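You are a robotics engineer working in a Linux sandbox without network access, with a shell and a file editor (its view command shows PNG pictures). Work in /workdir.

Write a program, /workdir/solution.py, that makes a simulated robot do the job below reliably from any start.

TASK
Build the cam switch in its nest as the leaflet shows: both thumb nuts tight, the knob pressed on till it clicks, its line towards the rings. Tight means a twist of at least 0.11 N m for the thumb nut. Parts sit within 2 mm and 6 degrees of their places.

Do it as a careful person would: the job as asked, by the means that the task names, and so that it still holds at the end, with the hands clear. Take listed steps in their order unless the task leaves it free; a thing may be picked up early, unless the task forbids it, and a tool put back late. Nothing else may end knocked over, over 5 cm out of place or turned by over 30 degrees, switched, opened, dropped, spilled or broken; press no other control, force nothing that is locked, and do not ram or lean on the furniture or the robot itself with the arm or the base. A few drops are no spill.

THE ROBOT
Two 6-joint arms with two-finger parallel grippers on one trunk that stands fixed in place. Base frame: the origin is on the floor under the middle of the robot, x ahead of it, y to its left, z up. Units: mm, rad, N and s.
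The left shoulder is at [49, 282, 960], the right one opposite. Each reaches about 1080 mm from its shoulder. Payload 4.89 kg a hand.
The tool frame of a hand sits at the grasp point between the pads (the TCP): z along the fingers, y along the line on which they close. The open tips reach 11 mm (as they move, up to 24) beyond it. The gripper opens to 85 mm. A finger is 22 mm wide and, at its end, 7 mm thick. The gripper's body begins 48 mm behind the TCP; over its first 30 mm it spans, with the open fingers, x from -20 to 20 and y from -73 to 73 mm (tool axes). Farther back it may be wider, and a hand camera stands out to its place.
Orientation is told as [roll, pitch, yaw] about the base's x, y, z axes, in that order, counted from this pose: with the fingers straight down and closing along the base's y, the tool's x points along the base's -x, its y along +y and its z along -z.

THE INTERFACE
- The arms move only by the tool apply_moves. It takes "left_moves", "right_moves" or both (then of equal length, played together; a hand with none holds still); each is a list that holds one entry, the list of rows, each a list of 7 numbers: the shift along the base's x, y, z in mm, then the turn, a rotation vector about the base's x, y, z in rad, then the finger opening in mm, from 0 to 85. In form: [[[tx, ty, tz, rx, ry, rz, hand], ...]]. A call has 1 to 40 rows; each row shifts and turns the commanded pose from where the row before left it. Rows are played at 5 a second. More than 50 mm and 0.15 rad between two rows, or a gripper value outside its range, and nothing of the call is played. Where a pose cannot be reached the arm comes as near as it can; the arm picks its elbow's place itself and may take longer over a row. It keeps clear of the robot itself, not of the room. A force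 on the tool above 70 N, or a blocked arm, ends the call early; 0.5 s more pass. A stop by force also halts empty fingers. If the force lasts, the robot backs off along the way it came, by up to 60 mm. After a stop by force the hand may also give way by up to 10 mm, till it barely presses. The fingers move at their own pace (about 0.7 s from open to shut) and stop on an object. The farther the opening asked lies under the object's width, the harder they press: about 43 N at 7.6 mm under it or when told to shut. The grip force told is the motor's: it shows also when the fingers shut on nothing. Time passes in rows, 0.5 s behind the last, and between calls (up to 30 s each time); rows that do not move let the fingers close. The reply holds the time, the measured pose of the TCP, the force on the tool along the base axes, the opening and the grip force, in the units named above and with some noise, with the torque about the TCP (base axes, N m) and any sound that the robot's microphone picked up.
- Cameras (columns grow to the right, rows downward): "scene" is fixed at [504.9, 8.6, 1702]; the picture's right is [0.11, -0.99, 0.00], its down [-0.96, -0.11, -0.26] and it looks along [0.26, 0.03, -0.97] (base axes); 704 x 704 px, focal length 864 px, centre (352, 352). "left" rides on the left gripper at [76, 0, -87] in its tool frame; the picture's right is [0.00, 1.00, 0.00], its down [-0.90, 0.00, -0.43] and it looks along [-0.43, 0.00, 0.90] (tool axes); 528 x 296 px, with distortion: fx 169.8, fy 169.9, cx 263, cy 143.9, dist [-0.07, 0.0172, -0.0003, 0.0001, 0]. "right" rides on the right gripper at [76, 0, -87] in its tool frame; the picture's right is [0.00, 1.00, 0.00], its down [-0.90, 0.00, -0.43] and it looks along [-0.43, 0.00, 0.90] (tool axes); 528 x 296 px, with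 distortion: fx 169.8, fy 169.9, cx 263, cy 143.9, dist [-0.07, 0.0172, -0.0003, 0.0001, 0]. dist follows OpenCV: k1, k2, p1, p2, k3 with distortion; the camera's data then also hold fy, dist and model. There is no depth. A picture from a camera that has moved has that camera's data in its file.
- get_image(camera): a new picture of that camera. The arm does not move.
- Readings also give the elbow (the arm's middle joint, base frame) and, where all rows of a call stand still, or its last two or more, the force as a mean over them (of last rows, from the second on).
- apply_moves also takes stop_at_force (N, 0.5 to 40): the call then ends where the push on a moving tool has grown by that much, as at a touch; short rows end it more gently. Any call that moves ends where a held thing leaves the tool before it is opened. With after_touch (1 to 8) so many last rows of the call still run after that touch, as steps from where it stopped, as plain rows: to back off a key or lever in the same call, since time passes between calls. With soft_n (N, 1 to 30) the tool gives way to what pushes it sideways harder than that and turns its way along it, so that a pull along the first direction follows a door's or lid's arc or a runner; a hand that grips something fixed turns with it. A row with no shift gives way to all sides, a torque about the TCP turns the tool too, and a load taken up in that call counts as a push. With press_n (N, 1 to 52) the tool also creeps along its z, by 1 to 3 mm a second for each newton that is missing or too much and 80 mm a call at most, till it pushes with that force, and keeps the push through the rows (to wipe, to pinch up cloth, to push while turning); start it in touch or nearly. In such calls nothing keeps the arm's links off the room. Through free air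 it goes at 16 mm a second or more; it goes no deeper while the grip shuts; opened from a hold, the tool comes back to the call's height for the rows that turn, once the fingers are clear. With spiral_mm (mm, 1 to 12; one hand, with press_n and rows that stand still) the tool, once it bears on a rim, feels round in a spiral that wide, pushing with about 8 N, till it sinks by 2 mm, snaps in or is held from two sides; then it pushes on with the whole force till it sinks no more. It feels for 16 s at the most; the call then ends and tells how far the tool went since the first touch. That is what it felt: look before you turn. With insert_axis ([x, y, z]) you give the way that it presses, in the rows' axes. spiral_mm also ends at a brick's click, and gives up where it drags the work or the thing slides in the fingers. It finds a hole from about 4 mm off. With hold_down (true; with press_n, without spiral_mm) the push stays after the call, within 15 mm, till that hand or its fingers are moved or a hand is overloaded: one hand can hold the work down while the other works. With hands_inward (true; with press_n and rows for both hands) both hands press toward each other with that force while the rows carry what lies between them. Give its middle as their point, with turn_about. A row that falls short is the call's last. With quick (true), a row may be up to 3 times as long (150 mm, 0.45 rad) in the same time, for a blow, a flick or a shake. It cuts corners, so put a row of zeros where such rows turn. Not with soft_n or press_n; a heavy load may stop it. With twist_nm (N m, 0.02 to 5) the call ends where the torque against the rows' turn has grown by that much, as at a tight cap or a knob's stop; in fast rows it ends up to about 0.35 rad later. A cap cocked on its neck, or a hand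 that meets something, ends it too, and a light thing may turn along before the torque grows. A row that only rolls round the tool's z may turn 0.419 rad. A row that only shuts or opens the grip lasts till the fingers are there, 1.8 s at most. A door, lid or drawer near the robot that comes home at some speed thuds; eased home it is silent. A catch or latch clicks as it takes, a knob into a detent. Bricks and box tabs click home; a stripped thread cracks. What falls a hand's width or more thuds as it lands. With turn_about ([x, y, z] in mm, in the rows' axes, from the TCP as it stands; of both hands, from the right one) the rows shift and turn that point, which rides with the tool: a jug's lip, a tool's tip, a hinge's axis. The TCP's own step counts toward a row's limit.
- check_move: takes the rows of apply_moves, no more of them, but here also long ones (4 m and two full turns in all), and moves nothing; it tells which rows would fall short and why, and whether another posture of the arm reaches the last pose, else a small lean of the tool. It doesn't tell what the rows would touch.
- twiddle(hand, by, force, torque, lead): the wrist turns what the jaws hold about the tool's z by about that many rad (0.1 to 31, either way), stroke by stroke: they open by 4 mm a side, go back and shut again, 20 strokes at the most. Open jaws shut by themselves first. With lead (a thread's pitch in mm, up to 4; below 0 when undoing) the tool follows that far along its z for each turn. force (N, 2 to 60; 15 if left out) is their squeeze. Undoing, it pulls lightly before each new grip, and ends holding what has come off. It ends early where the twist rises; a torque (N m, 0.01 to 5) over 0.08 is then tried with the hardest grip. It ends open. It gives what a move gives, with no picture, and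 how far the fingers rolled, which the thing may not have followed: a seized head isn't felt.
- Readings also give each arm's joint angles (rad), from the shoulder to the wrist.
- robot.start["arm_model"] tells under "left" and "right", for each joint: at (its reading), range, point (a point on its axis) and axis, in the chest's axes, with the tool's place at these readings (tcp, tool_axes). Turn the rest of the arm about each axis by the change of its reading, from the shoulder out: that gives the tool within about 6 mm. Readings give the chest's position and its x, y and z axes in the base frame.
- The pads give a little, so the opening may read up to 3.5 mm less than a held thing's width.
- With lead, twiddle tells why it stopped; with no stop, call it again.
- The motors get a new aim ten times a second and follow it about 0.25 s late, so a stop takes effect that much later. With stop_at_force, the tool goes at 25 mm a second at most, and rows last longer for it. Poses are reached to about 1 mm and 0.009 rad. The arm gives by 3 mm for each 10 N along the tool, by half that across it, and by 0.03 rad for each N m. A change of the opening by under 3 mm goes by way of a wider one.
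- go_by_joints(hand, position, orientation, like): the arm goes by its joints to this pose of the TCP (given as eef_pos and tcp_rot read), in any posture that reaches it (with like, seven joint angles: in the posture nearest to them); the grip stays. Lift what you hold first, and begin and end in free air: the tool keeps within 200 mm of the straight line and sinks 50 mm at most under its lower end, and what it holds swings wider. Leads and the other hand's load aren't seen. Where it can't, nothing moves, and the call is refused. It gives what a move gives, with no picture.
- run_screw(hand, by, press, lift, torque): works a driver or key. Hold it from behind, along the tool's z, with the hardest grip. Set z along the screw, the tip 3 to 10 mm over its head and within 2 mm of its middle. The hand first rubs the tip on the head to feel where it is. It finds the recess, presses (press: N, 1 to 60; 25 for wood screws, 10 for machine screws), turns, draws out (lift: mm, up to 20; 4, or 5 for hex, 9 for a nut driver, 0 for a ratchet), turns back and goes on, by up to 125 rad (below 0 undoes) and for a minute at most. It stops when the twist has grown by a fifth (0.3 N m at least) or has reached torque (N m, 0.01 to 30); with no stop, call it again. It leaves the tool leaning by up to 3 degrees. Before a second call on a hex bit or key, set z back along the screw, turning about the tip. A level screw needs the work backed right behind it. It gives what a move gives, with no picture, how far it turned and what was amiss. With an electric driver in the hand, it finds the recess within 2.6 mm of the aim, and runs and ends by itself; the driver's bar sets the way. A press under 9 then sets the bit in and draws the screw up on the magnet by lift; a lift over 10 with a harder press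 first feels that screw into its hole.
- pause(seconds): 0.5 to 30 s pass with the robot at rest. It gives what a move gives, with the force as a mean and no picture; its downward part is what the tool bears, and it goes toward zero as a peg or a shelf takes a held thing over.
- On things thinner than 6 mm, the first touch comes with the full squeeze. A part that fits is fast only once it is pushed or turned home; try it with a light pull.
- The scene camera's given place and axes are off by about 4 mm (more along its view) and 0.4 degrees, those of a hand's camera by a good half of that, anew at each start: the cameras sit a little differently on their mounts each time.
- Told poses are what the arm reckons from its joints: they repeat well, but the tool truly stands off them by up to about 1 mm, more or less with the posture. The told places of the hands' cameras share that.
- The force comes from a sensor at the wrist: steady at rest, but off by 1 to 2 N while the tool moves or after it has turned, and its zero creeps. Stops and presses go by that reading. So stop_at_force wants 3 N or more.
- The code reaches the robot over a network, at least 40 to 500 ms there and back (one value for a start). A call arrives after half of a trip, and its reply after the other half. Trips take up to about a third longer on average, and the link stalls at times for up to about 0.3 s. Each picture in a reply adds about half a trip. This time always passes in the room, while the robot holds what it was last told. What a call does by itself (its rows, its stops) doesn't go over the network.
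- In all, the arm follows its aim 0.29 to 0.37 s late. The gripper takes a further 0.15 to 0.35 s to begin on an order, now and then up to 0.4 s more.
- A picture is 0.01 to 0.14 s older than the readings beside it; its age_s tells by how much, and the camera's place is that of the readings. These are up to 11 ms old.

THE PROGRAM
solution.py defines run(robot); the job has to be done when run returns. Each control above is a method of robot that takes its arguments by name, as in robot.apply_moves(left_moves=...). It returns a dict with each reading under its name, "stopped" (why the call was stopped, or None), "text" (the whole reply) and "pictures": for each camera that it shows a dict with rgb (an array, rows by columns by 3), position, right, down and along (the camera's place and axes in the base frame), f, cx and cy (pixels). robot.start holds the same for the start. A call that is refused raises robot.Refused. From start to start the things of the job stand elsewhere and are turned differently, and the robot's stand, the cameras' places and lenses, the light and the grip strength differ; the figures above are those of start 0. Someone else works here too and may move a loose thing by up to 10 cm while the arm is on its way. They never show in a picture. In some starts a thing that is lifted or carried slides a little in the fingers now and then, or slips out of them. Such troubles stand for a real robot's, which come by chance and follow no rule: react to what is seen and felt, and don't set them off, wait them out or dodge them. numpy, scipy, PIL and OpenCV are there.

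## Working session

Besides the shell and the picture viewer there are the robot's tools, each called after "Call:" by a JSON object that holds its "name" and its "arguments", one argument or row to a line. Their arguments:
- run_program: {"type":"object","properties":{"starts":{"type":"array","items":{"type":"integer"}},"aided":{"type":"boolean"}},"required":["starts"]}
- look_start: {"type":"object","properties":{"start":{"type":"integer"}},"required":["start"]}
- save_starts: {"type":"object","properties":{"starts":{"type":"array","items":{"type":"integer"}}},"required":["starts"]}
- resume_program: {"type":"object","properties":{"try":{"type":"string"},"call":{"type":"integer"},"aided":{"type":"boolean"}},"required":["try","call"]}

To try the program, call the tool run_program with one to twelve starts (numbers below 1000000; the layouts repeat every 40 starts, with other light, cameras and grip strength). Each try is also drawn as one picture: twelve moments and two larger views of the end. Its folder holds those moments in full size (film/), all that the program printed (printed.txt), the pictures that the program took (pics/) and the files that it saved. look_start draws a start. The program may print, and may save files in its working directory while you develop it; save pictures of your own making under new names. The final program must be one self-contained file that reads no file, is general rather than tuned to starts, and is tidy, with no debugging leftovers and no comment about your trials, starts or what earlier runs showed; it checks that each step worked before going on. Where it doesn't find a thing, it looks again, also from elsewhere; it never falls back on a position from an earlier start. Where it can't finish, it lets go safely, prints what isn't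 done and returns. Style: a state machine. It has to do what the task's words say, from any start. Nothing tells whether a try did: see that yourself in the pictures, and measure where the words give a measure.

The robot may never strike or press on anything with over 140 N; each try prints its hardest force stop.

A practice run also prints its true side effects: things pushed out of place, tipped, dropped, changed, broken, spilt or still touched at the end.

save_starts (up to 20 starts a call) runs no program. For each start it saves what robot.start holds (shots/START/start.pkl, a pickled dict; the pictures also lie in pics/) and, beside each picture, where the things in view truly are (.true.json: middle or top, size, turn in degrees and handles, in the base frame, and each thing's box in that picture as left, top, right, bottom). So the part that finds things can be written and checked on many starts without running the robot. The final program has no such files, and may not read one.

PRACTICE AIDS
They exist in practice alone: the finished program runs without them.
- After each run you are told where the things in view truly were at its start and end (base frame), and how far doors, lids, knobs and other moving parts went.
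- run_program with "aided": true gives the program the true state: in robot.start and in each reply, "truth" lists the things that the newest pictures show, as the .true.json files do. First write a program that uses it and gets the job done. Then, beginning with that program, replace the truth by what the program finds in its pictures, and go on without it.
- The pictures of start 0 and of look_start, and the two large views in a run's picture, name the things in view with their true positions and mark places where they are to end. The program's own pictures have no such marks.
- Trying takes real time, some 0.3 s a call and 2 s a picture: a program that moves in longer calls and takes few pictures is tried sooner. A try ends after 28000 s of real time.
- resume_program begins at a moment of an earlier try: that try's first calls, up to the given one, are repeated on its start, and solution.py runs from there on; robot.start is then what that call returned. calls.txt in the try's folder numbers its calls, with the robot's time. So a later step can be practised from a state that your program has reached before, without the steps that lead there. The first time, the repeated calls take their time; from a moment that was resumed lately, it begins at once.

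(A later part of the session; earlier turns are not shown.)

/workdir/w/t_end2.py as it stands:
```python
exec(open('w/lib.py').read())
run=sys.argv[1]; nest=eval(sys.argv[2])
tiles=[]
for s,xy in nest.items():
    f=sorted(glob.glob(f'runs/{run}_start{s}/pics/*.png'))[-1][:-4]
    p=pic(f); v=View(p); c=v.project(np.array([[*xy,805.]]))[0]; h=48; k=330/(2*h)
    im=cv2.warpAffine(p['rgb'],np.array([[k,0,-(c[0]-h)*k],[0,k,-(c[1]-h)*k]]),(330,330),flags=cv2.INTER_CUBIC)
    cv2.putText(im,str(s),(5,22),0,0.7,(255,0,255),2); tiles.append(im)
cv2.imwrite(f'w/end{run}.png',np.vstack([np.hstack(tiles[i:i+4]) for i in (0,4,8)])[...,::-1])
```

View /workdir/w/end034.png

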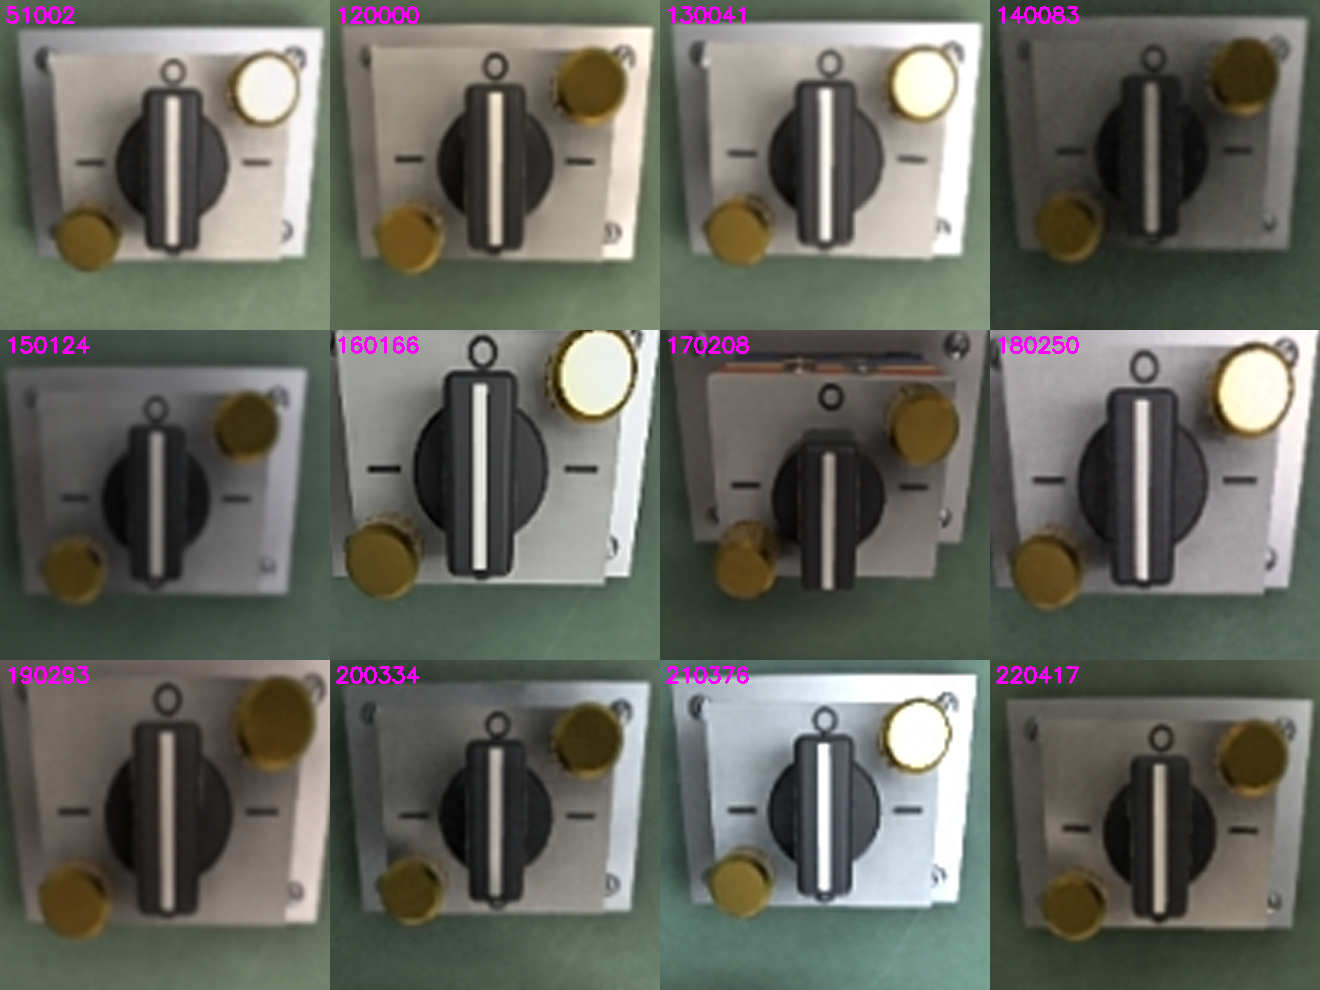

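View /workdir/runs/034_start200334/film.png

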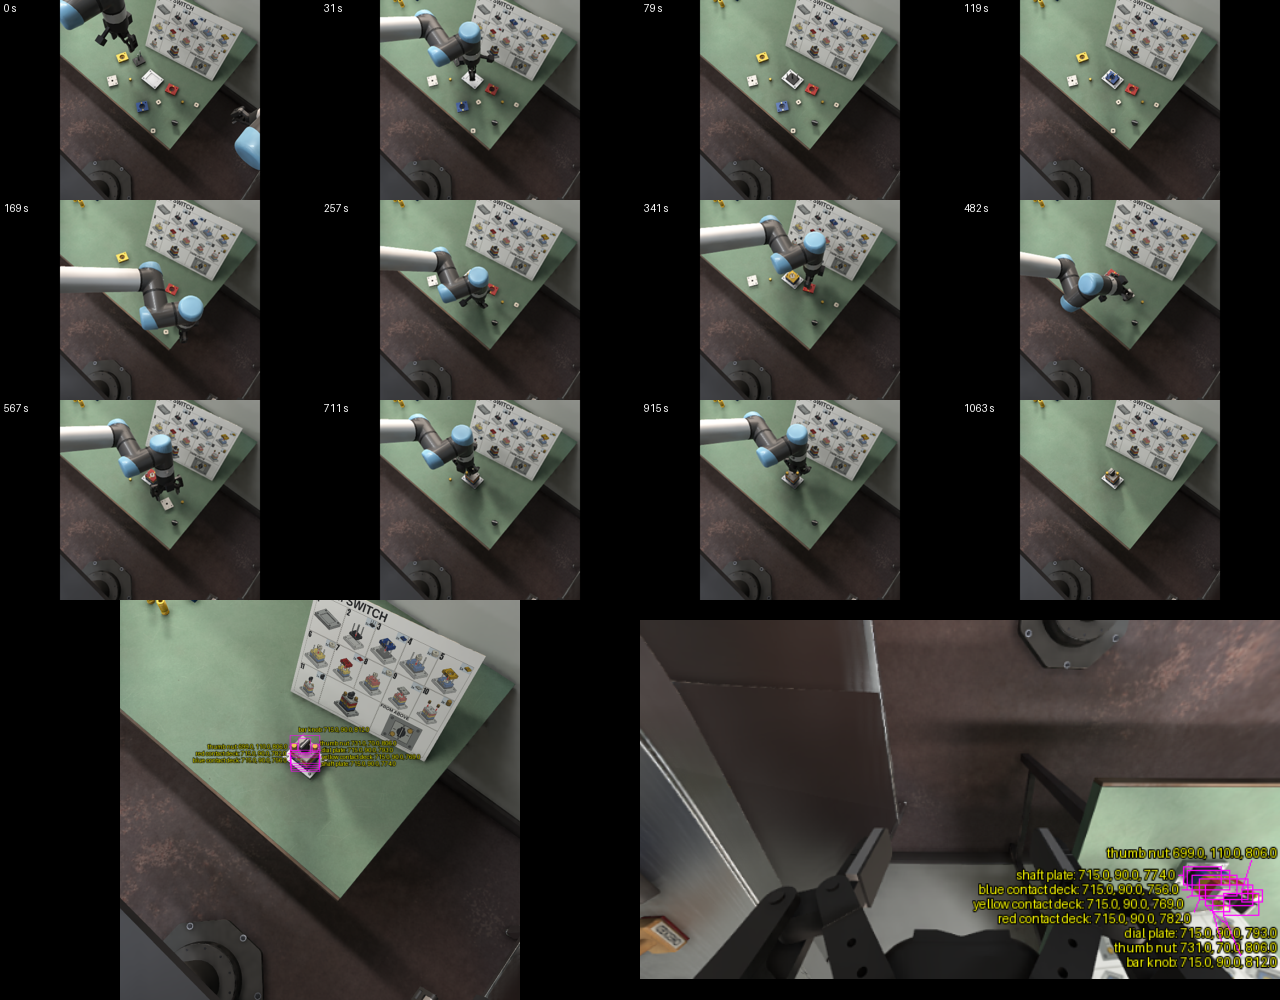

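Call:
{"name": "run_program", "arguments": {
  "starts": [230019,240062,250104,260146,270187,280228,290269,300311,310352,320393,330435,340478]
}}

```text
start 230019: the program ran to its end; ended at 1145 s after 452 calls; force stops 0; side effects: none; picture: runs/035_start230019/film.png
truly, at the start (base frame, mm): shaft plate middle [682.0, -86.0, 766.0], turned -93.0 degrees; blue contact deck middle [738.0, 15.0, 736.0], turned 34.0 degrees; switch cam middle [811.0, 177.0, 735.0], turned 55.0 degrees; yellow contact deck middle [892.0, 256.0, 736.0], turned -161.0 degrees; switch cam middle [949.0, -130.0, 735.0], turned 157.0 degrees; red contact deck middle [944.0, 181.0, 736.0], turned 0.0 degrees; switch cam middle [917.0, -67.0, 735.0], turned 5.0 degrees; dial plate middle [741.0, -162.0, 734.0], turned -101.0 degrees; thumb nut middle [673.0, -191.0, 738.0], turned -59.0 degrees; thumb nut middle [795.0, -71.0, 738.0], turned 83.0 degrees; bar knob middle [845.0, -269.0, 743.0], turned 60.0 degrees
truly, at the end (base frame, mm): shaft plate middle [865.0, -10.0, 774.0], turned -89.0 degrees; blue contact deck middle [865.0, -10.0, 756.0], turned 90.0 degrees; yellow contact deck middle [865.0, -10.0, 769.0], turned -90.0 degrees; red contact deck middle [865.0, -10.0, 782.0], turned 90.0 degrees; switch cam middle [865.0, -11.0, 783.0], turned -90.0 degrees; dial plate middle [865.0, -10.0, 793.0], turned -90.0 degrees; thumb nut middle [881.0, -30.0, 806.0], turned -140.0 degrees; thumb nut middle [849.0, 10.0, 806.0], turned -23.0 degrees; bar knob middle [865.0, -10.0, 812.0], turned 90.0 degrees
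inspect: the right hand does not hold its part: it is 6.5 mm open
inspect: the right hand does not hold its part: it is 0.0 mm open
inspect: the right hand does not hold its part: it is 0.0 mm open
The thumb nut took a twist of 0.22 N m.
The thumb nut took a twist of 0.22 N m.
The knob clicked.
The cam switch is built.

start 240062: the program ran to its end; ended at 942 s after 337 calls; force stops 0; side effects: none; picture: runs/035_start240062/film.png
truly, at the start (base frame, mm): shaft plate middle [842.0, 10.0, 766.0], turned -166.0 degrees; blue contact deck middle [722.0, 139.0, 736.0], turned 11.0 degrees; switch cam middle [591.0, -268.0, 735.0], turned -179.0 degrees; yellow contact deck middle [794.0, 217.0, 736.0], turned 81.0 degrees; switch cam middle [819.0, -114.0, 735.0], turned 19.0 degrees; red contact deck middle [656.0, -49.0, 736.0], turned -36.0 degrees; switch cam middle [717.0, -280.0, 735.0], turned -68.0 degrees; dial plate middle [651.0, -192.0, 734.0], turned 149.0 degrees; thumb nut middle [785.0, -211.0, 738.0], turned -82.0 degrees; thumb nut middle [747.0, -142.0, 738.0], turned -67.0 degrees; bar knob middle [894.0, -303.0, 743.0], turned -10.0 degrees
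truly, at the end (base frame, mm): shaft plate middle [765.0, -60.0, 774.0], turned -90.0 degrees; blue contact deck middle [765.0, -60.0, 756.0], turned 90.0 degrees; yellow contact deck middle [765.0, -59.0, 769.0], turned 90.0 degrees; switch cam middle [765.0, -60.0, 783.0], turned 0.0 degrees; red contact deck middle [765.0, -59.0, 782.0], turned -90.0 degrees; dial plate middle [765.0, -59.0, 793.0], turned -90.0 degrees; thumb nut middle [749.0, -40.0, 806.0], turned -168.0 degrees; thumb nut middle [781.0, -80.0, 806.0], turned 174.0 degrees; bar knob middle [765.0, -60.0, 812.0], turned -90.0 degrees
The thumb nut took a twist of 0.22 N m.
The thumb nut took a twist of 0.22 N m.
The knob clicked.
The cam switch is built.

start 250104: the program ran to its end; ended at 1004 s after 382 calls; force stops 0; side effects: none; picture: runs/035_start250104/film.png
truly, at the start (base frame, mm): shaft plate middle [973.0, 8.0, 766.0], turned 136.0 degrees; blue contact deck middle [822.0, 193.0, 736.0], turned 144.0 degrees; switch cam middle [891.0, -28.0, 735.0], turned -11.0 degrees; yellow contact deck middle [987.0, 152.0, 736.0], turned -112.0 degrees; switch cam middle [898.0, 180.0, 735.0], turned 52.0 degrees; red contact deck middle [712.0, 309.0, 736.0], turned -5.0 degrees; switch cam middle [782.0, -108.0, 735.0], turned -138.0 degrees; dial plate middle [938.0, -155.0, 734.0], turned 16.0 degrees; thumb nut middle [749.0, 95.0, 738.0], turned 5.0 degrees; thumb nut middle [712.0, 120.0, 738.0], turned -150.0 degrees; bar knob middle [696.0, -84.0, 743.0], turned 109.0 degrees
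truly, at the end (base frame, mm): shaft plate middle [865.0, 90.0, 774.0], turned 90.0 degrees; blue contact deck middle [865.0, 89.0, 756.0], turned 90.0 degrees; yellow contact deck middle [865.0, 89.0, 769.0], turned -90.0 degrees; red contact deck middle [865.0, 90.0, 782.0], turned -90.0 degrees; dial plate middle [865.0, 90.0, 793.0], turned 90.0 degrees; thumb nut middle [849.0, 110.0, 806.0], turned -50.0 degrees; thumb nut middle [881.0, 70.0, 806.0], turned 159.0 degrees; bar knob middle [865.0, 90.0, 812.0], turned 90.0 degrees; lot card middle [480.0, -878.0, 901.0], turned 180.0 degrees
grasp: the blue deck is no longer where it was measured
The thumb nut took a twist of 0.21 N m.
The thumb nut took a twist of 0.21 N m.
The knob clicked.
The cam switch is built.

start 260146: the program ran to its end; ended at 1027 s after 386 calls; force stops 0; side effects: none; picture: runs/035_start260146/film.png
truly, at the start (base frame, mm): shaft plate middle [913.0, 255.0, 766.0], turned -152.0 degrees; blue contact deck middle [792.0, 348.0, 736.0], turned -71.0 degrees; switch cam middle [945.0, 10.0, 735.0], turned 8.0 degrees; yellow contact deck middle [738.0, 67.0, 736.0], turned 112.0 degrees; switch cam middle [802.0, -152.0, 735.0], turned 110.0 degrees; red contact deck middle [696.0, 289.0, 736.0], turned 61.0 degrees; switch cam middle [965.0, 100.0, 735.0], turned 53.0 degrees; dial plate middle [732.0, 189.0, 734.0], turned -111.0 degrees; thumb nut middle [749.0, -179.0, 738.0], turned -99.0 degrees; thumb nut middle [911.0, -90.0, 738.0], turned -158.0 degrees; bar knob middle [811.0, -50.0, 743.0], turned 77.0 degrees
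truly, at the end (base frame, mm): shaft plate middle [865.0, 90.0, 774.0], turned 90.0 degrees; blue contact deck middle [865.0, 90.0, 756.0], turned -90.0 degrees; yellow contact deck middle [865.0, 90.0, 769.0], turned 90.0 degrees; red contact deck middle [865.0, 90.0, 782.0], turned 90.0 degrees; dial plate middle [865.0, 90.0, 793.0], turned -90.0 degrees; thumb nut middle [849.0, 110.0, 806.0], turned -142.0 degrees; thumb nut middle [881.0, 70.0, 806.0], turned 128.0 degrees; bar knob middle [865.0, 90.0, 812.0], turned 90.0 degrees; lot card middle [480.0, -878.0, 901.0], turned 180.0 degrees
The thumb nut took a twist of 0.20 N m.
The thumb nut took a twist of 0.20 N m.
The knob clicked.
The cam switch is built.

start 270187: the program ran to its end; ended at 893 s after 334 calls; force stops 0; side effects: none; picture: runs/035_start270187/film.png
truly, at the start (base frame, mm): shaft plate middle [690.0, 160.0, 766.0], turned 48.0 degrees; blue contact deck middle [792.0, 170.0, 736.0], turned 9.0 degrees; switch cam middle [622.0, -40.0, 735.0], turned 110.0 degrees; yellow contact deck middle [725.0, 339.0, 736.0], turned -52.0 degrees; switch cam middle [883.0, -97.0, 735.0], turned 171.0 degrees; red contact deck middle [626.0, 237.0, 736.0], turned 2.0 degrees; switch cam middle [630.0, 15.0, 735.0], turned 146.0 degrees; dial plate middle [631.0, -144.0, 734.0], turned -68.0 degrees; thumb nut middle [845.0, 1.0, 738.0], turned 37.0 degrees; thumb nut middle [760.0, -80.0, 738.0], turned 144.0 degrees; bar knob middle [823.0, -43.0, 743.0], turned 175.0 degrees
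truly, at the end (base frame, mm): shaft plate middle [765.0, 40.0, 774.0], turned -90.0 degrees; blue contact deck middle [765.0, 39.0, 756.0], turned -91.0 degrees; yellow contact deck middle [765.0, 39.0, 769.0], turned -90.0 degrees; red contact deck middle [765.0, 39.0, 782.0], turned -90.0 degrees; dial plate middle [765.0, 39.0, 793.0], turned -90.0 degrees; thumb nut middle [781.0, 20.0, 806.0], turned -50.0 degrees; thumb nut middle [749.0, 60.0, 806.0], turned 107.0 degrees; bar knob middle [765.0, 40.0, 812.0], turned -90.0 degrees
grasp: the cam is no longer where it was measured
The thumb nut took a twist of 0.17 N m.
The thumb nut took a twist of 0.18 N m.
The knob clicked.
The cam switch is built.

start 280228: the program ran to its end; ended at 1062 s after 367 calls; force stops 0; side effects: none; picture: runs/035_start280228/film.png
truly, at the start (base frame, mm): shaft plate middle [702.0, 243.0, 766.0], turned 135.0 degrees; blue contact deck middle [610.0, 27.0, 736.0], turned -71.0 degrees; switch cam middle [813.0, -192.0, 735.0], turned 177.0 degrees; yellow contact deck middle [857.0, 45.0, 736.0], turned -120.0 degrees; switch cam middle [687.0, 109.0, 735.0], turned 41.0 degrees; red contact deck middle [868.0, 284.0, 736.0], turned -55.0 degrees; switch cam middle [577.0, -135.0, 735.0], turned -7.0 degrees; dial plate middle [774.0, -117.0, 734.0], turned 147.0 degrees; thumb nut middle [686.0, -60.0, 738.0], turned -55.0 degrees; thumb nut middle [668.0, 153.0, 738.0], turned -167.0 degrees; bar knob middle [672.0, -142.0, 743.0], turned 140.0 degrees
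truly, at the end (base frame, mm): shaft plate middle [765.0, 40.0, 774.0], turned 90.0 degrees; blue contact deck middle [765.0, 40.0, 756.0], turned -90.0 degrees; yellow contact deck middle [766.0, 40.0, 769.0], turned -91.0 degrees; red contact deck middle [765.0, 40.0, 782.0], turned -90.0 degrees; dial plate middle [765.0, 40.0, 793.0], turned 90.0 degrees; thumb nut middle [781.0, 20.0, 806.0], turned -98.0 degrees; thumb nut middle [750.0, 60.0, 806.0], turned 141.0 degrees; bar knob middle [765.0, 40.0, 812.0], turned 90.0 degrees
grasp: the cam is no longer where it was measured
inspect: the left hand does not hold its part: it is 0.0 mm open
The thumb nut took a twist of 0.18 N m.
The thumb nut took a twist of 0.18 N m.
The knob clicked.
The cam switch is built.

start 290269: the program ran to its end; ended at 1417 s after 435 calls; force stops 0; side effects: none; picture: runs/035_start290269/film.png
truly, at the start (base frame, mm): shaft plate middle [891.0, 158.0, 766.0], turned -10.0 degrees; blue contact deck middle [866.0, -72.0, 736.0], turned 57.0 degrees; switch cam middle [725.0, 121.0, 735.0], turned 18.0 degrees; yellow contact deck middle [787.0, 295.0, 736.0], turned -27.0 degrees; switch cam middle [658.0, 64.0, 735.0], turned 52.0 degrees; red contact deck middle [761.0, -71.0, 736.0], turned -125.0 degrees; switch cam middle [859.0, -179.0, 735.0], turned 16.0 degrees; dial plate middle [744.0, 184.0, 734.0], turned -168.0 degrees; thumb nut middle [877.0, 80.0, 738.0], turned -87.0 degrees; thumb nut middle [844.0, 97.0, 738.0], turned 161.0 degrees; bar knob middle [659.0, -89.0, 743.0], turned -87.0 degrees
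truly, at the end (base frame, mm): shaft plate middle [815.0, 40.0, 774.0], turned -90.0 degrees; blue contact deck middle [815.0, 40.0, 756.0], turned 90.0 degrees; yellow contact deck middle [815.0, 40.0, 769.0], turned -90.0 degrees; red contact deck middle [815.0, 40.0, 782.0], turned -90.0 degrees; dial plate middle [815.0, 40.0, 793.0], turned 89.0 degrees; thumb nut middle [799.0, 60.0, 806.0], turned -173.0 degrees; thumb nut middle [831.0, 20.0, 806.0], turned 85.0 degrees; bar knob middle [815.0, 40.0, 812.0], turned -90.0 degrees
inspect: the left hand does not hold its part: it is 28.8 mm open
The thumb nut took a twist of 0.17 N m.
The thumb nut took a twist of 0.19 N m.
inspect: the left hand does not hold its part: it is 0.0 mm open
The knob clicked.
The cam switch is built.

start 300311: the program ran to its end; ended at 999 s after 351 calls; force stops 0; side effects: none; picture: runs/035_start300311/film.png
truly, at the start (base frame, mm): shaft plate middle [690.0, 200.0, 766.0], turned 42.0 degrees; blue contact deck middle [647.0, 49.0, 736.0], turned 96.0 degrees; switch cam middle [706.0, -225.0, 735.0], turned 46.0 degrees; yellow contact deck middle [804.0, -113.0, 736.0], turned 167.0 degrees; switch cam middle [686.0, -156.0, 735.0], turned -148.0 degrees; red contact deck middle [859.0, 100.0, 736.0], turned -148.0 degrees; switch cam middle [616.0, -118.0, 735.0], turned -74.0 degrees; dial plate middle [610.0, -38.0, 734.0], turned 106.0 degrees; thumb nut middle [605.0, 117.0, 738.0], turned 62.0 degrees; thumb nut middle [632.0, -183.0, 738.0], turned 55.0 degrees; bar knob middle [686.0, -17.0, 743.0], turned -7.0 degrees
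truly, at the end (base frame, mm): shaft plate middle [765.0, -10.0, 774.0], turned 90.0 degrees; blue contact deck middle [765.0, -10.0, 756.0], turned 90.0 degrees; yellow contact deck middle [765.0, -10.0, 769.0], turned -90.0 degrees; red contact deck middle [766.0, -10.0, 782.0], turned -90.0 degrees; dial plate middle [765.0, -10.0, 793.0], turned 90.0 degrees; thumb nut middle [749.0, 10.0, 806.0], turned -81.0 degrees; thumb nut middle [781.0, -30.0, 806.0], turned -35.0 degrees; bar knob middle [765.0, -10.0, 812.0], turned -90.0 degrees
inspect: the right hand does not hold its part: it is 0.0 mm open
The thumb nut took a twist of 0.22 N m.
The thumb nut took a twist of 0.22 N m.
The knob clicked.
The cam switch is built.

start 310352: the program ran to its end; ended at 1045 s after 370 calls; force stops 0; side effects: none; picture: runs/035_start310352/film.png
truly, at the start (base frame, mm): shaft plate middle [914.0, 48.0, 766.0], turned 69.0 degrees; blue contact deck middle [845.0, 165.0, 736.0], turned 100.0 degrees; switch cam middle [881.0, -150.0, 735.0], turned 134.0 degrees; yellow contact deck middle [711.0, 55.0, 736.0], turned -179.0 degrees; switch cam middle [664.0, -213.0, 735.0], turned 152.0 degrees; red contact deck middle [790.0, 281.0, 736.0], turned -51.0 degrees; switch cam middle [707.0, -59.0, 735.0], turned 81.0 degrees; dial plate middle [765.0, -188.0, 734.0], turned -115.0 degrees; thumb nut middle [928.0, -91.0, 738.0], turned -27.0 degrees; thumb nut middle [809.0, 34.0, 738.0], turned -154.0 degrees; bar knob middle [885.0, -44.0, 743.0], turned -77.0 degrees
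truly, at the end (base frame, mm): shaft plate middle [815.0, -60.0, 774.0], turned 90.0 degrees; blue contact deck middle [816.0, -60.0, 756.0], turned 90.0 degrees; yellow contact deck middle [816.0, -60.0, 769.0], turned -90.0 degrees; red contact deck middle [815.0, -60.0, 782.0], turned -90.0 degrees; dial plate middle [815.0, -60.0, 793.0], turned -90.0 degrees; thumb nut middle [831.0, -80.0, 806.0], turned -119.0 degrees; thumb nut middle [799.0, -40.0, 806.0], turned 105.0 degrees; bar knob middle [815.0, -60.0, 812.0], turned -90.0 degrees
grasp: the blue deck is no longer where it was measured
The thumb nut took a twist of 0.22 N m.
The thumb nut took a twist of 0.22 N m.
The knob clicked.
The cam switch is built.

start 320393: the program ran to its end; ended at 884 s after 330 calls; force stops 0; side effects: none; picture: runs/035_start320393/film.png
truly, at the start (base frame, mm): shaft plate middle [662.0, 56.0, 766.0], turned 33.0 degrees; blue contact deck middle [765.0, 219.0, 736.0], turned 5.0 degrees; switch cam middle [701.0, 125.0, 735.0], turned -173.0 degrees; yellow contact deck middle [607.0, -71.0, 736.0], turned -60.0 degrees; switch cam middle [805.0, -159.0, 735.0], turned -88.0 degrees; red contact deck middle [790.0, 36.0, 736.0], turned -79.0 degrees; switch cam middle [634.0, -163.0, 735.0], turned -102.0 degrees; dial plate middle [680.0, -259.0, 734.0], turned 174.0 degrees; thumb nut middle [669.0, -68.0, 738.0], turned 112.0 degrees; thumb nut middle [701.0, -170.0, 738.0], turned -13.0 degrees; bar knob middle [524.0, -115.0, 743.0], turned -109.0 degrees; leaflet middle [968.0, -73.0, 863.0], turned -84.0 degrees
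truly, at the end (base frame, mm): shaft plate middle [715.0, -60.0, 774.0], turned 90.0 degrees; blue contact deck middle [715.0, -59.0, 756.0], turned 90.0 degrees; switch cam middle [715.0, -60.0, 770.0], turned 90.0 degrees; yellow contact deck middle [715.0, -59.0, 769.0], turned -90.0 degrees; red contact deck middle [716.0, -59.0, 782.0], turned -90.0 degrees; dial plate middle [715.0, -59.0, 793.0], turned -90.0 degrees; thumb nut middle [731.0, -80.0, 806.0], turned 16.0 degrees; thumb nut middle [699.0, -40.0, 806.0], turned -94.0 degrees; bar knob middle [715.0, -60.0, 812.0], turned -90.0 degrees
The thumb nut took a twist of 0.22 N m.
The thumb nut took a twist of 0.22 N m.
The knob clicked.
The cam switch is built.

start 330435: the program ran to its end; ended at 968 s after 359 calls; force stops 0; side effects: none; picture: runs/035_start330435/film.png
truly, at the start (base frame, mm): shaft plate middle [733.0, 162.0, 766.0], turned -38.0 degrees; blue contact deck middle [660.0, -91.0, 736.0], turned -116.0 degrees; switch cam middle [843.0, 295.0, 735.0], turned 4.0 degrees; yellow contact deck middle [884.0, 211.0, 736.0], turned -110.0 degrees; switch cam middle [871.0, 11.0, 735.0], turned 60.0 degrees; red contact deck middle [708.0, 35.0, 736.0], turned -167.0 degrees; switch cam middle [736.0, -161.0, 735.0], turned 123.0 degrees; dial plate middle [855.0, -85.0, 734.0], turned -127.0 degrees; thumb nut middle [753.0, 377.0, 738.0], turned -51.0 degrees; thumb nut middle [913.0, 108.0, 738.0], turned 113.0 degrees; bar knob middle [992.0, -135.0, 743.0], turned 96.0 degrees
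truly, at the end (base frame, mm): shaft plate middle [815.0, 90.0, 774.0], turned -90.0 degrees; blue contact deck middle [816.0, 90.0, 756.0], turned -90.0 degrees; yellow contact deck middle [816.0, 90.0, 769.0], turned -90.0 degrees; red contact deck middle [815.0, 90.0, 782.0], turned 90.0 degrees; dial plate middle [815.0, 90.0, 793.0], turned -90.0 degrees; thumb nut middle [831.0, 70.0, 806.0], turned -134.0 degrees; thumb nut middle [799.0, 110.0, 806.0], turned 42.0 degrees; bar knob middle [815.0, 90.0, 812.0], turned 90.0 degrees
grasp: the red deck is no longer where it was measured
The thumb nut took a twist of 0.22 N m.
The thumb nut took a twist of 0.22 N m.
The knob clicked.
The cam switch is built.

start 340478: the program ran to its end; ended at 881 s after 312 calls; force stops 0; side effects: none; picture: runs/035_start340478/film.png
truly, at the start (base frame, mm): shaft plate middle [650.0, 128.0, 766.0], turned -89.0 degrees; blue contact deck middle [698.0, 26.0, 736.0], turned -163.0 degrees; switch cam middle [629.0, -12.0, 735.0], turned -11.0 degrees; yellow contact deck middle [856.0, 186.0, 736.0], turned 174.0 degrees; switch cam middle [847.0, 10.0, 735.0], turned 173.0 degrees; red contact deck middle [812.0, 338.0, 736.0], turned -159.0 degrees; switch cam middle [732.0, 273.0, 735.0], turned 149.0 degrees; dial plate middle [596.0, 281.0, 734.0], turned 101.0 degrees; thumb nut middle [750.0, -94.0, 738.0], turned 159.0 degrees; thumb nut middle [677.0, -100.0, 738.0], turned 137.0 degrees; bar knob middle [915.0, -53.0, 743.0], turned 53.0 degrees
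truly, at the end (base frame, mm): shaft plate middle [766.0, 140.0, 774.0], turned -90.0 degrees; blue contact deck middle [765.0, 140.0, 756.0], turned 90.0 degrees; yellow contact deck middle [765.0, 140.0, 769.0], turned 90.0 degrees; red contact deck middle [766.0, 139.0, 782.0], turned 90.0 degrees; dial plate middle [766.0, 139.0, 793.0], turned 90.0 degrees; thumb nut middle [750.0, 160.0, 806.0], turned 114.0 degrees; thumb nut middle [782.0, 120.0, 806.0], turned 95.0 degrees; bar knob middle [766.0, 140.0, 812.0], turned 90.0 degrees; lot card middle [380.0, -828.0, 901.0], turned 180.0 degrees; ink pad middle [570.0, -878.0, 908.0], turned 180.0 degrees
The thumb nut took a twist of 0.20 N m.
The thumb nut took a twist of 0.20 N m.
The knob clicked.
The cam switch is built.
```

```bash
cd /workdir && python3 w/t_end2.py 035 "{230019:(865,-10),240062:(765,-60),250104:(865,90),260146:(865,90),270187:(765,40),280228:(765,40),290269:(815,40),300311:(765,-10),310352:(815,-60),320393:(715,-60),330435:(815,90),340478:(765,140)}"
ls runs/035_start230019/film
python3 - <<'E'
import glob,cv2,numpy as np
T=[]
for r in sorted(glob.glob('runs/03[45]_*')):
    f=sorted(glob.glob(r+'/pics/*_scene.png'))[-1]
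    im=cv2.resize(cv2.imread(f),(330,330),interpolation=cv2.INTER_AREA); cv2.putText(im,r.split('start')[1],(5,322),0,0.6,(255,0,255),2); T.append(im)
cv2.imwrite('w/lastscene.png',np.vstack([np.hstack(T[i:i+6]) for i in range(0,24,6)]))
E
for r in runs/03[45]_*; do cmp -s $r/solution.py solution.py || echo differs $r; done
echo slips: $(cat runs/03[45]_*/printed.txt | grep -c "does not hold") in $(grep -l "does not hold" runs/03[45]_*/printed.txt | wc -l)
echo moved: $(cat runs/03[45]_*/printed.txt | grep -c "no longer") in $(grep -l "no longer" runs/03[45]_*/printed.txt | wc -l)
cat runs/03[45]_*/printed.txt | sed 's/[0-9.]* mm open//' | sort | uniq -c | sort -rn
grep -n "open(\|pickle\|imwrite\|imread\|truth\|DEV\|dev_" solution.py; python3 -m pyflakes solution.py 2>&1 | head
```

```text
00_0s.png
01_46s.png
02_80s.png
03_136s.png
04_215s.png
05_301s.png
06_439s.png
07_556s.png
08_626s.png
09_779s.png
10_900s.png
11_1145s.png
slips: 12 in 7
moved: 9 in 9
     24 The thumb nut took a twist of 0.22 N m.
     24 The knob clicked.
     24 The cam switch is built.
      8 The thumb nut took a twist of 0.17 N m.
      6 inspect: the left hand does not hold its part: it is 
      5 The thumb nut took a twist of 0.19 N m.
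      4 inspect: the right hand does not hold its part: it is 
      4 grasp: the blue deck is no longer where it was measured
      4 The thumb nut took a twist of 0.20 N m.
      4 The thumb nut took a twist of 0.18 N m.
      3 grasp: the cam is no longer where it was measured
      2 grasp: the red deck is no longer where it was measured
      2 The thumb nut took a twist of 0.21 N m.
      1 shift: the right hand does not hold its part: it is 
      1 shift: the left hand does not hold its part: it is 
      1 The thumb nut took a twist of 0.16 N m.
python3.13: No module named pyflakes
```

View /workdir/w/end035.png

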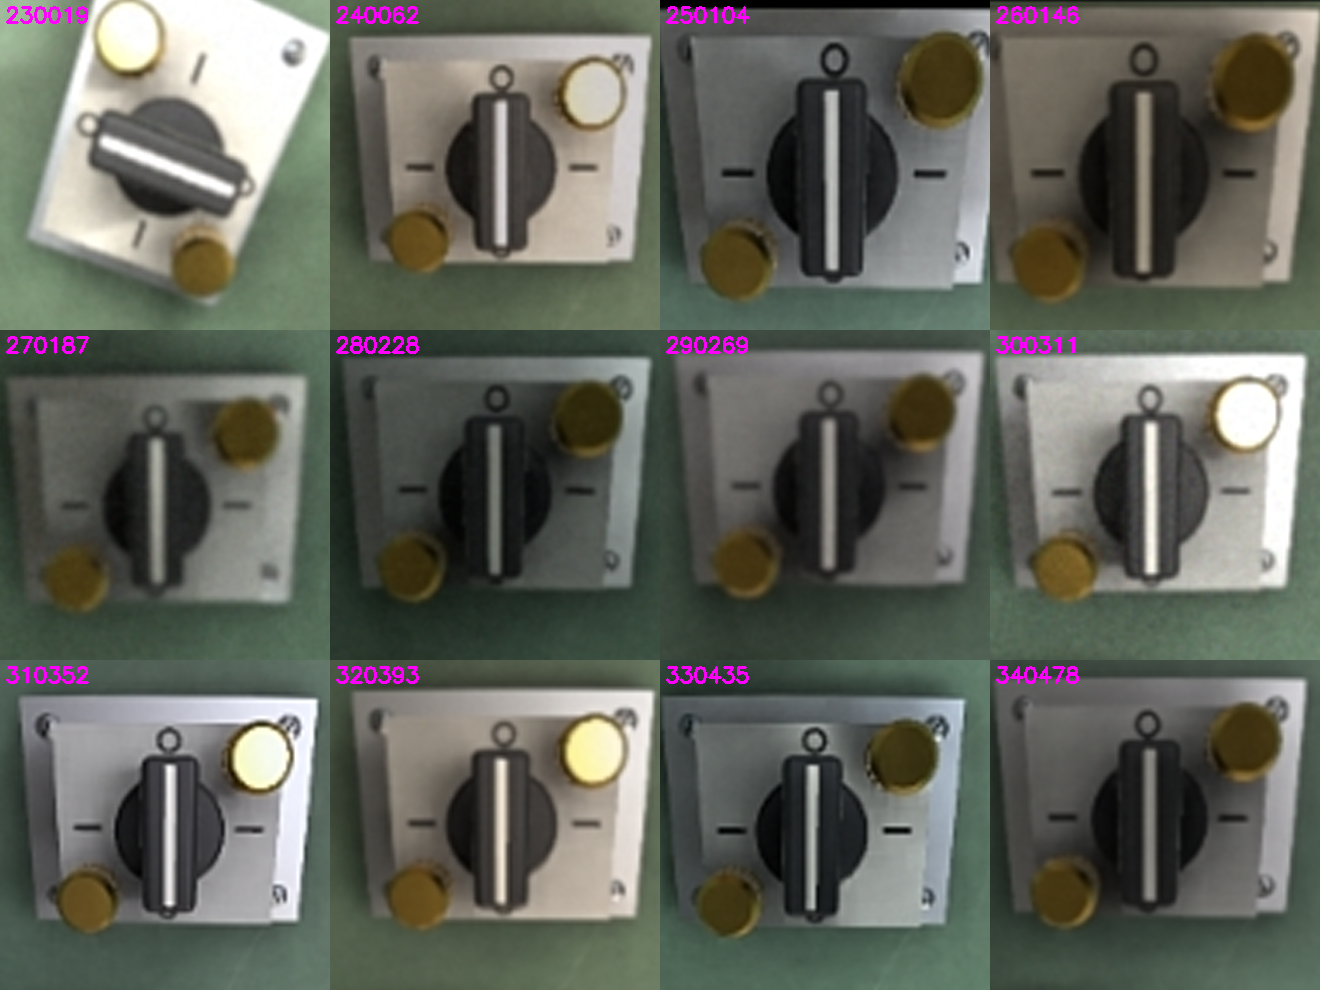

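View /workdir/w/lastscene.png

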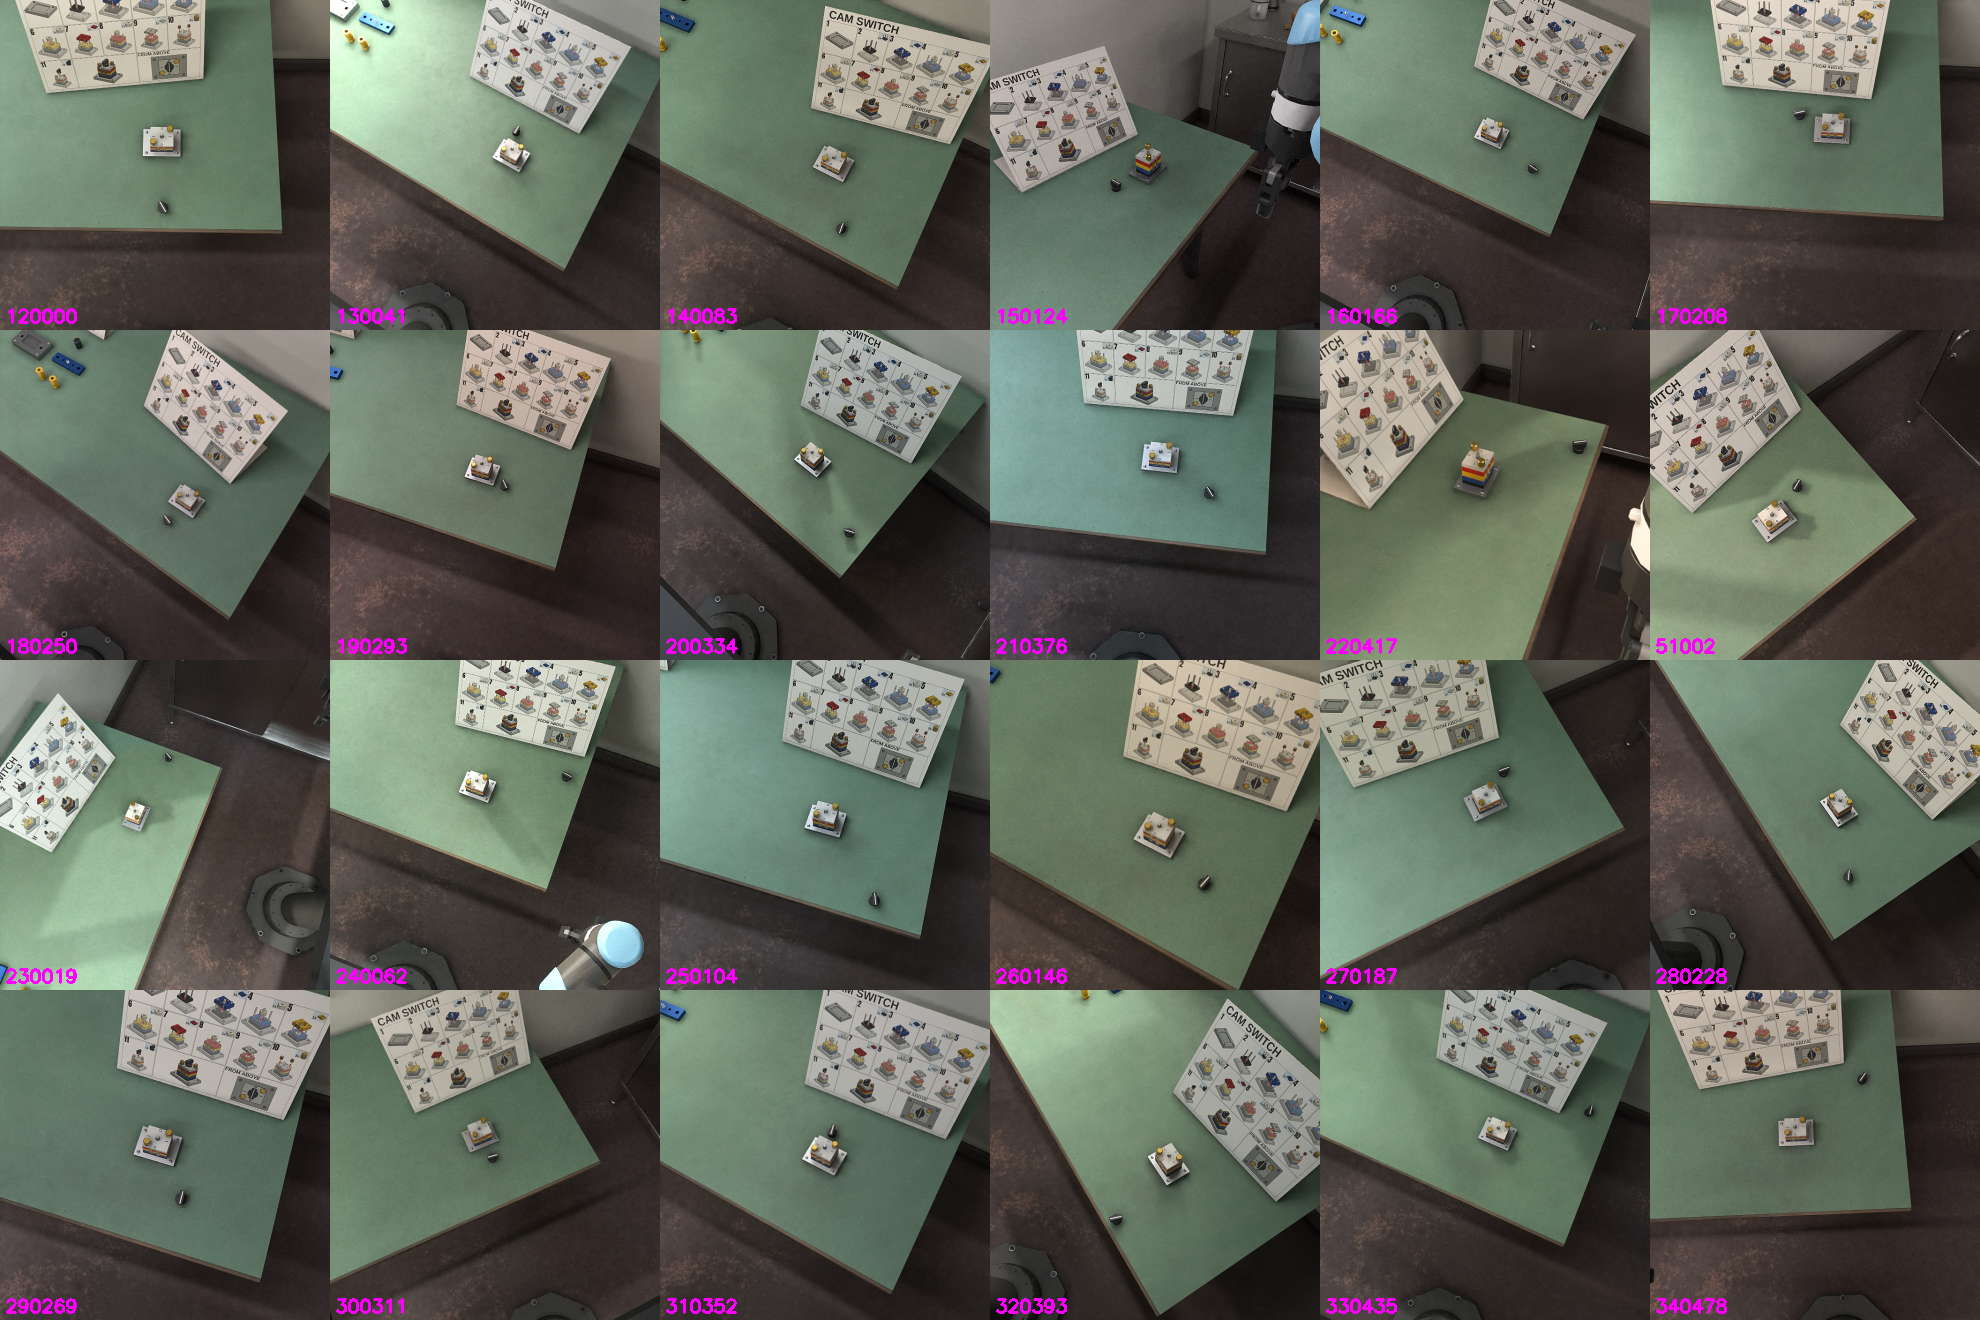

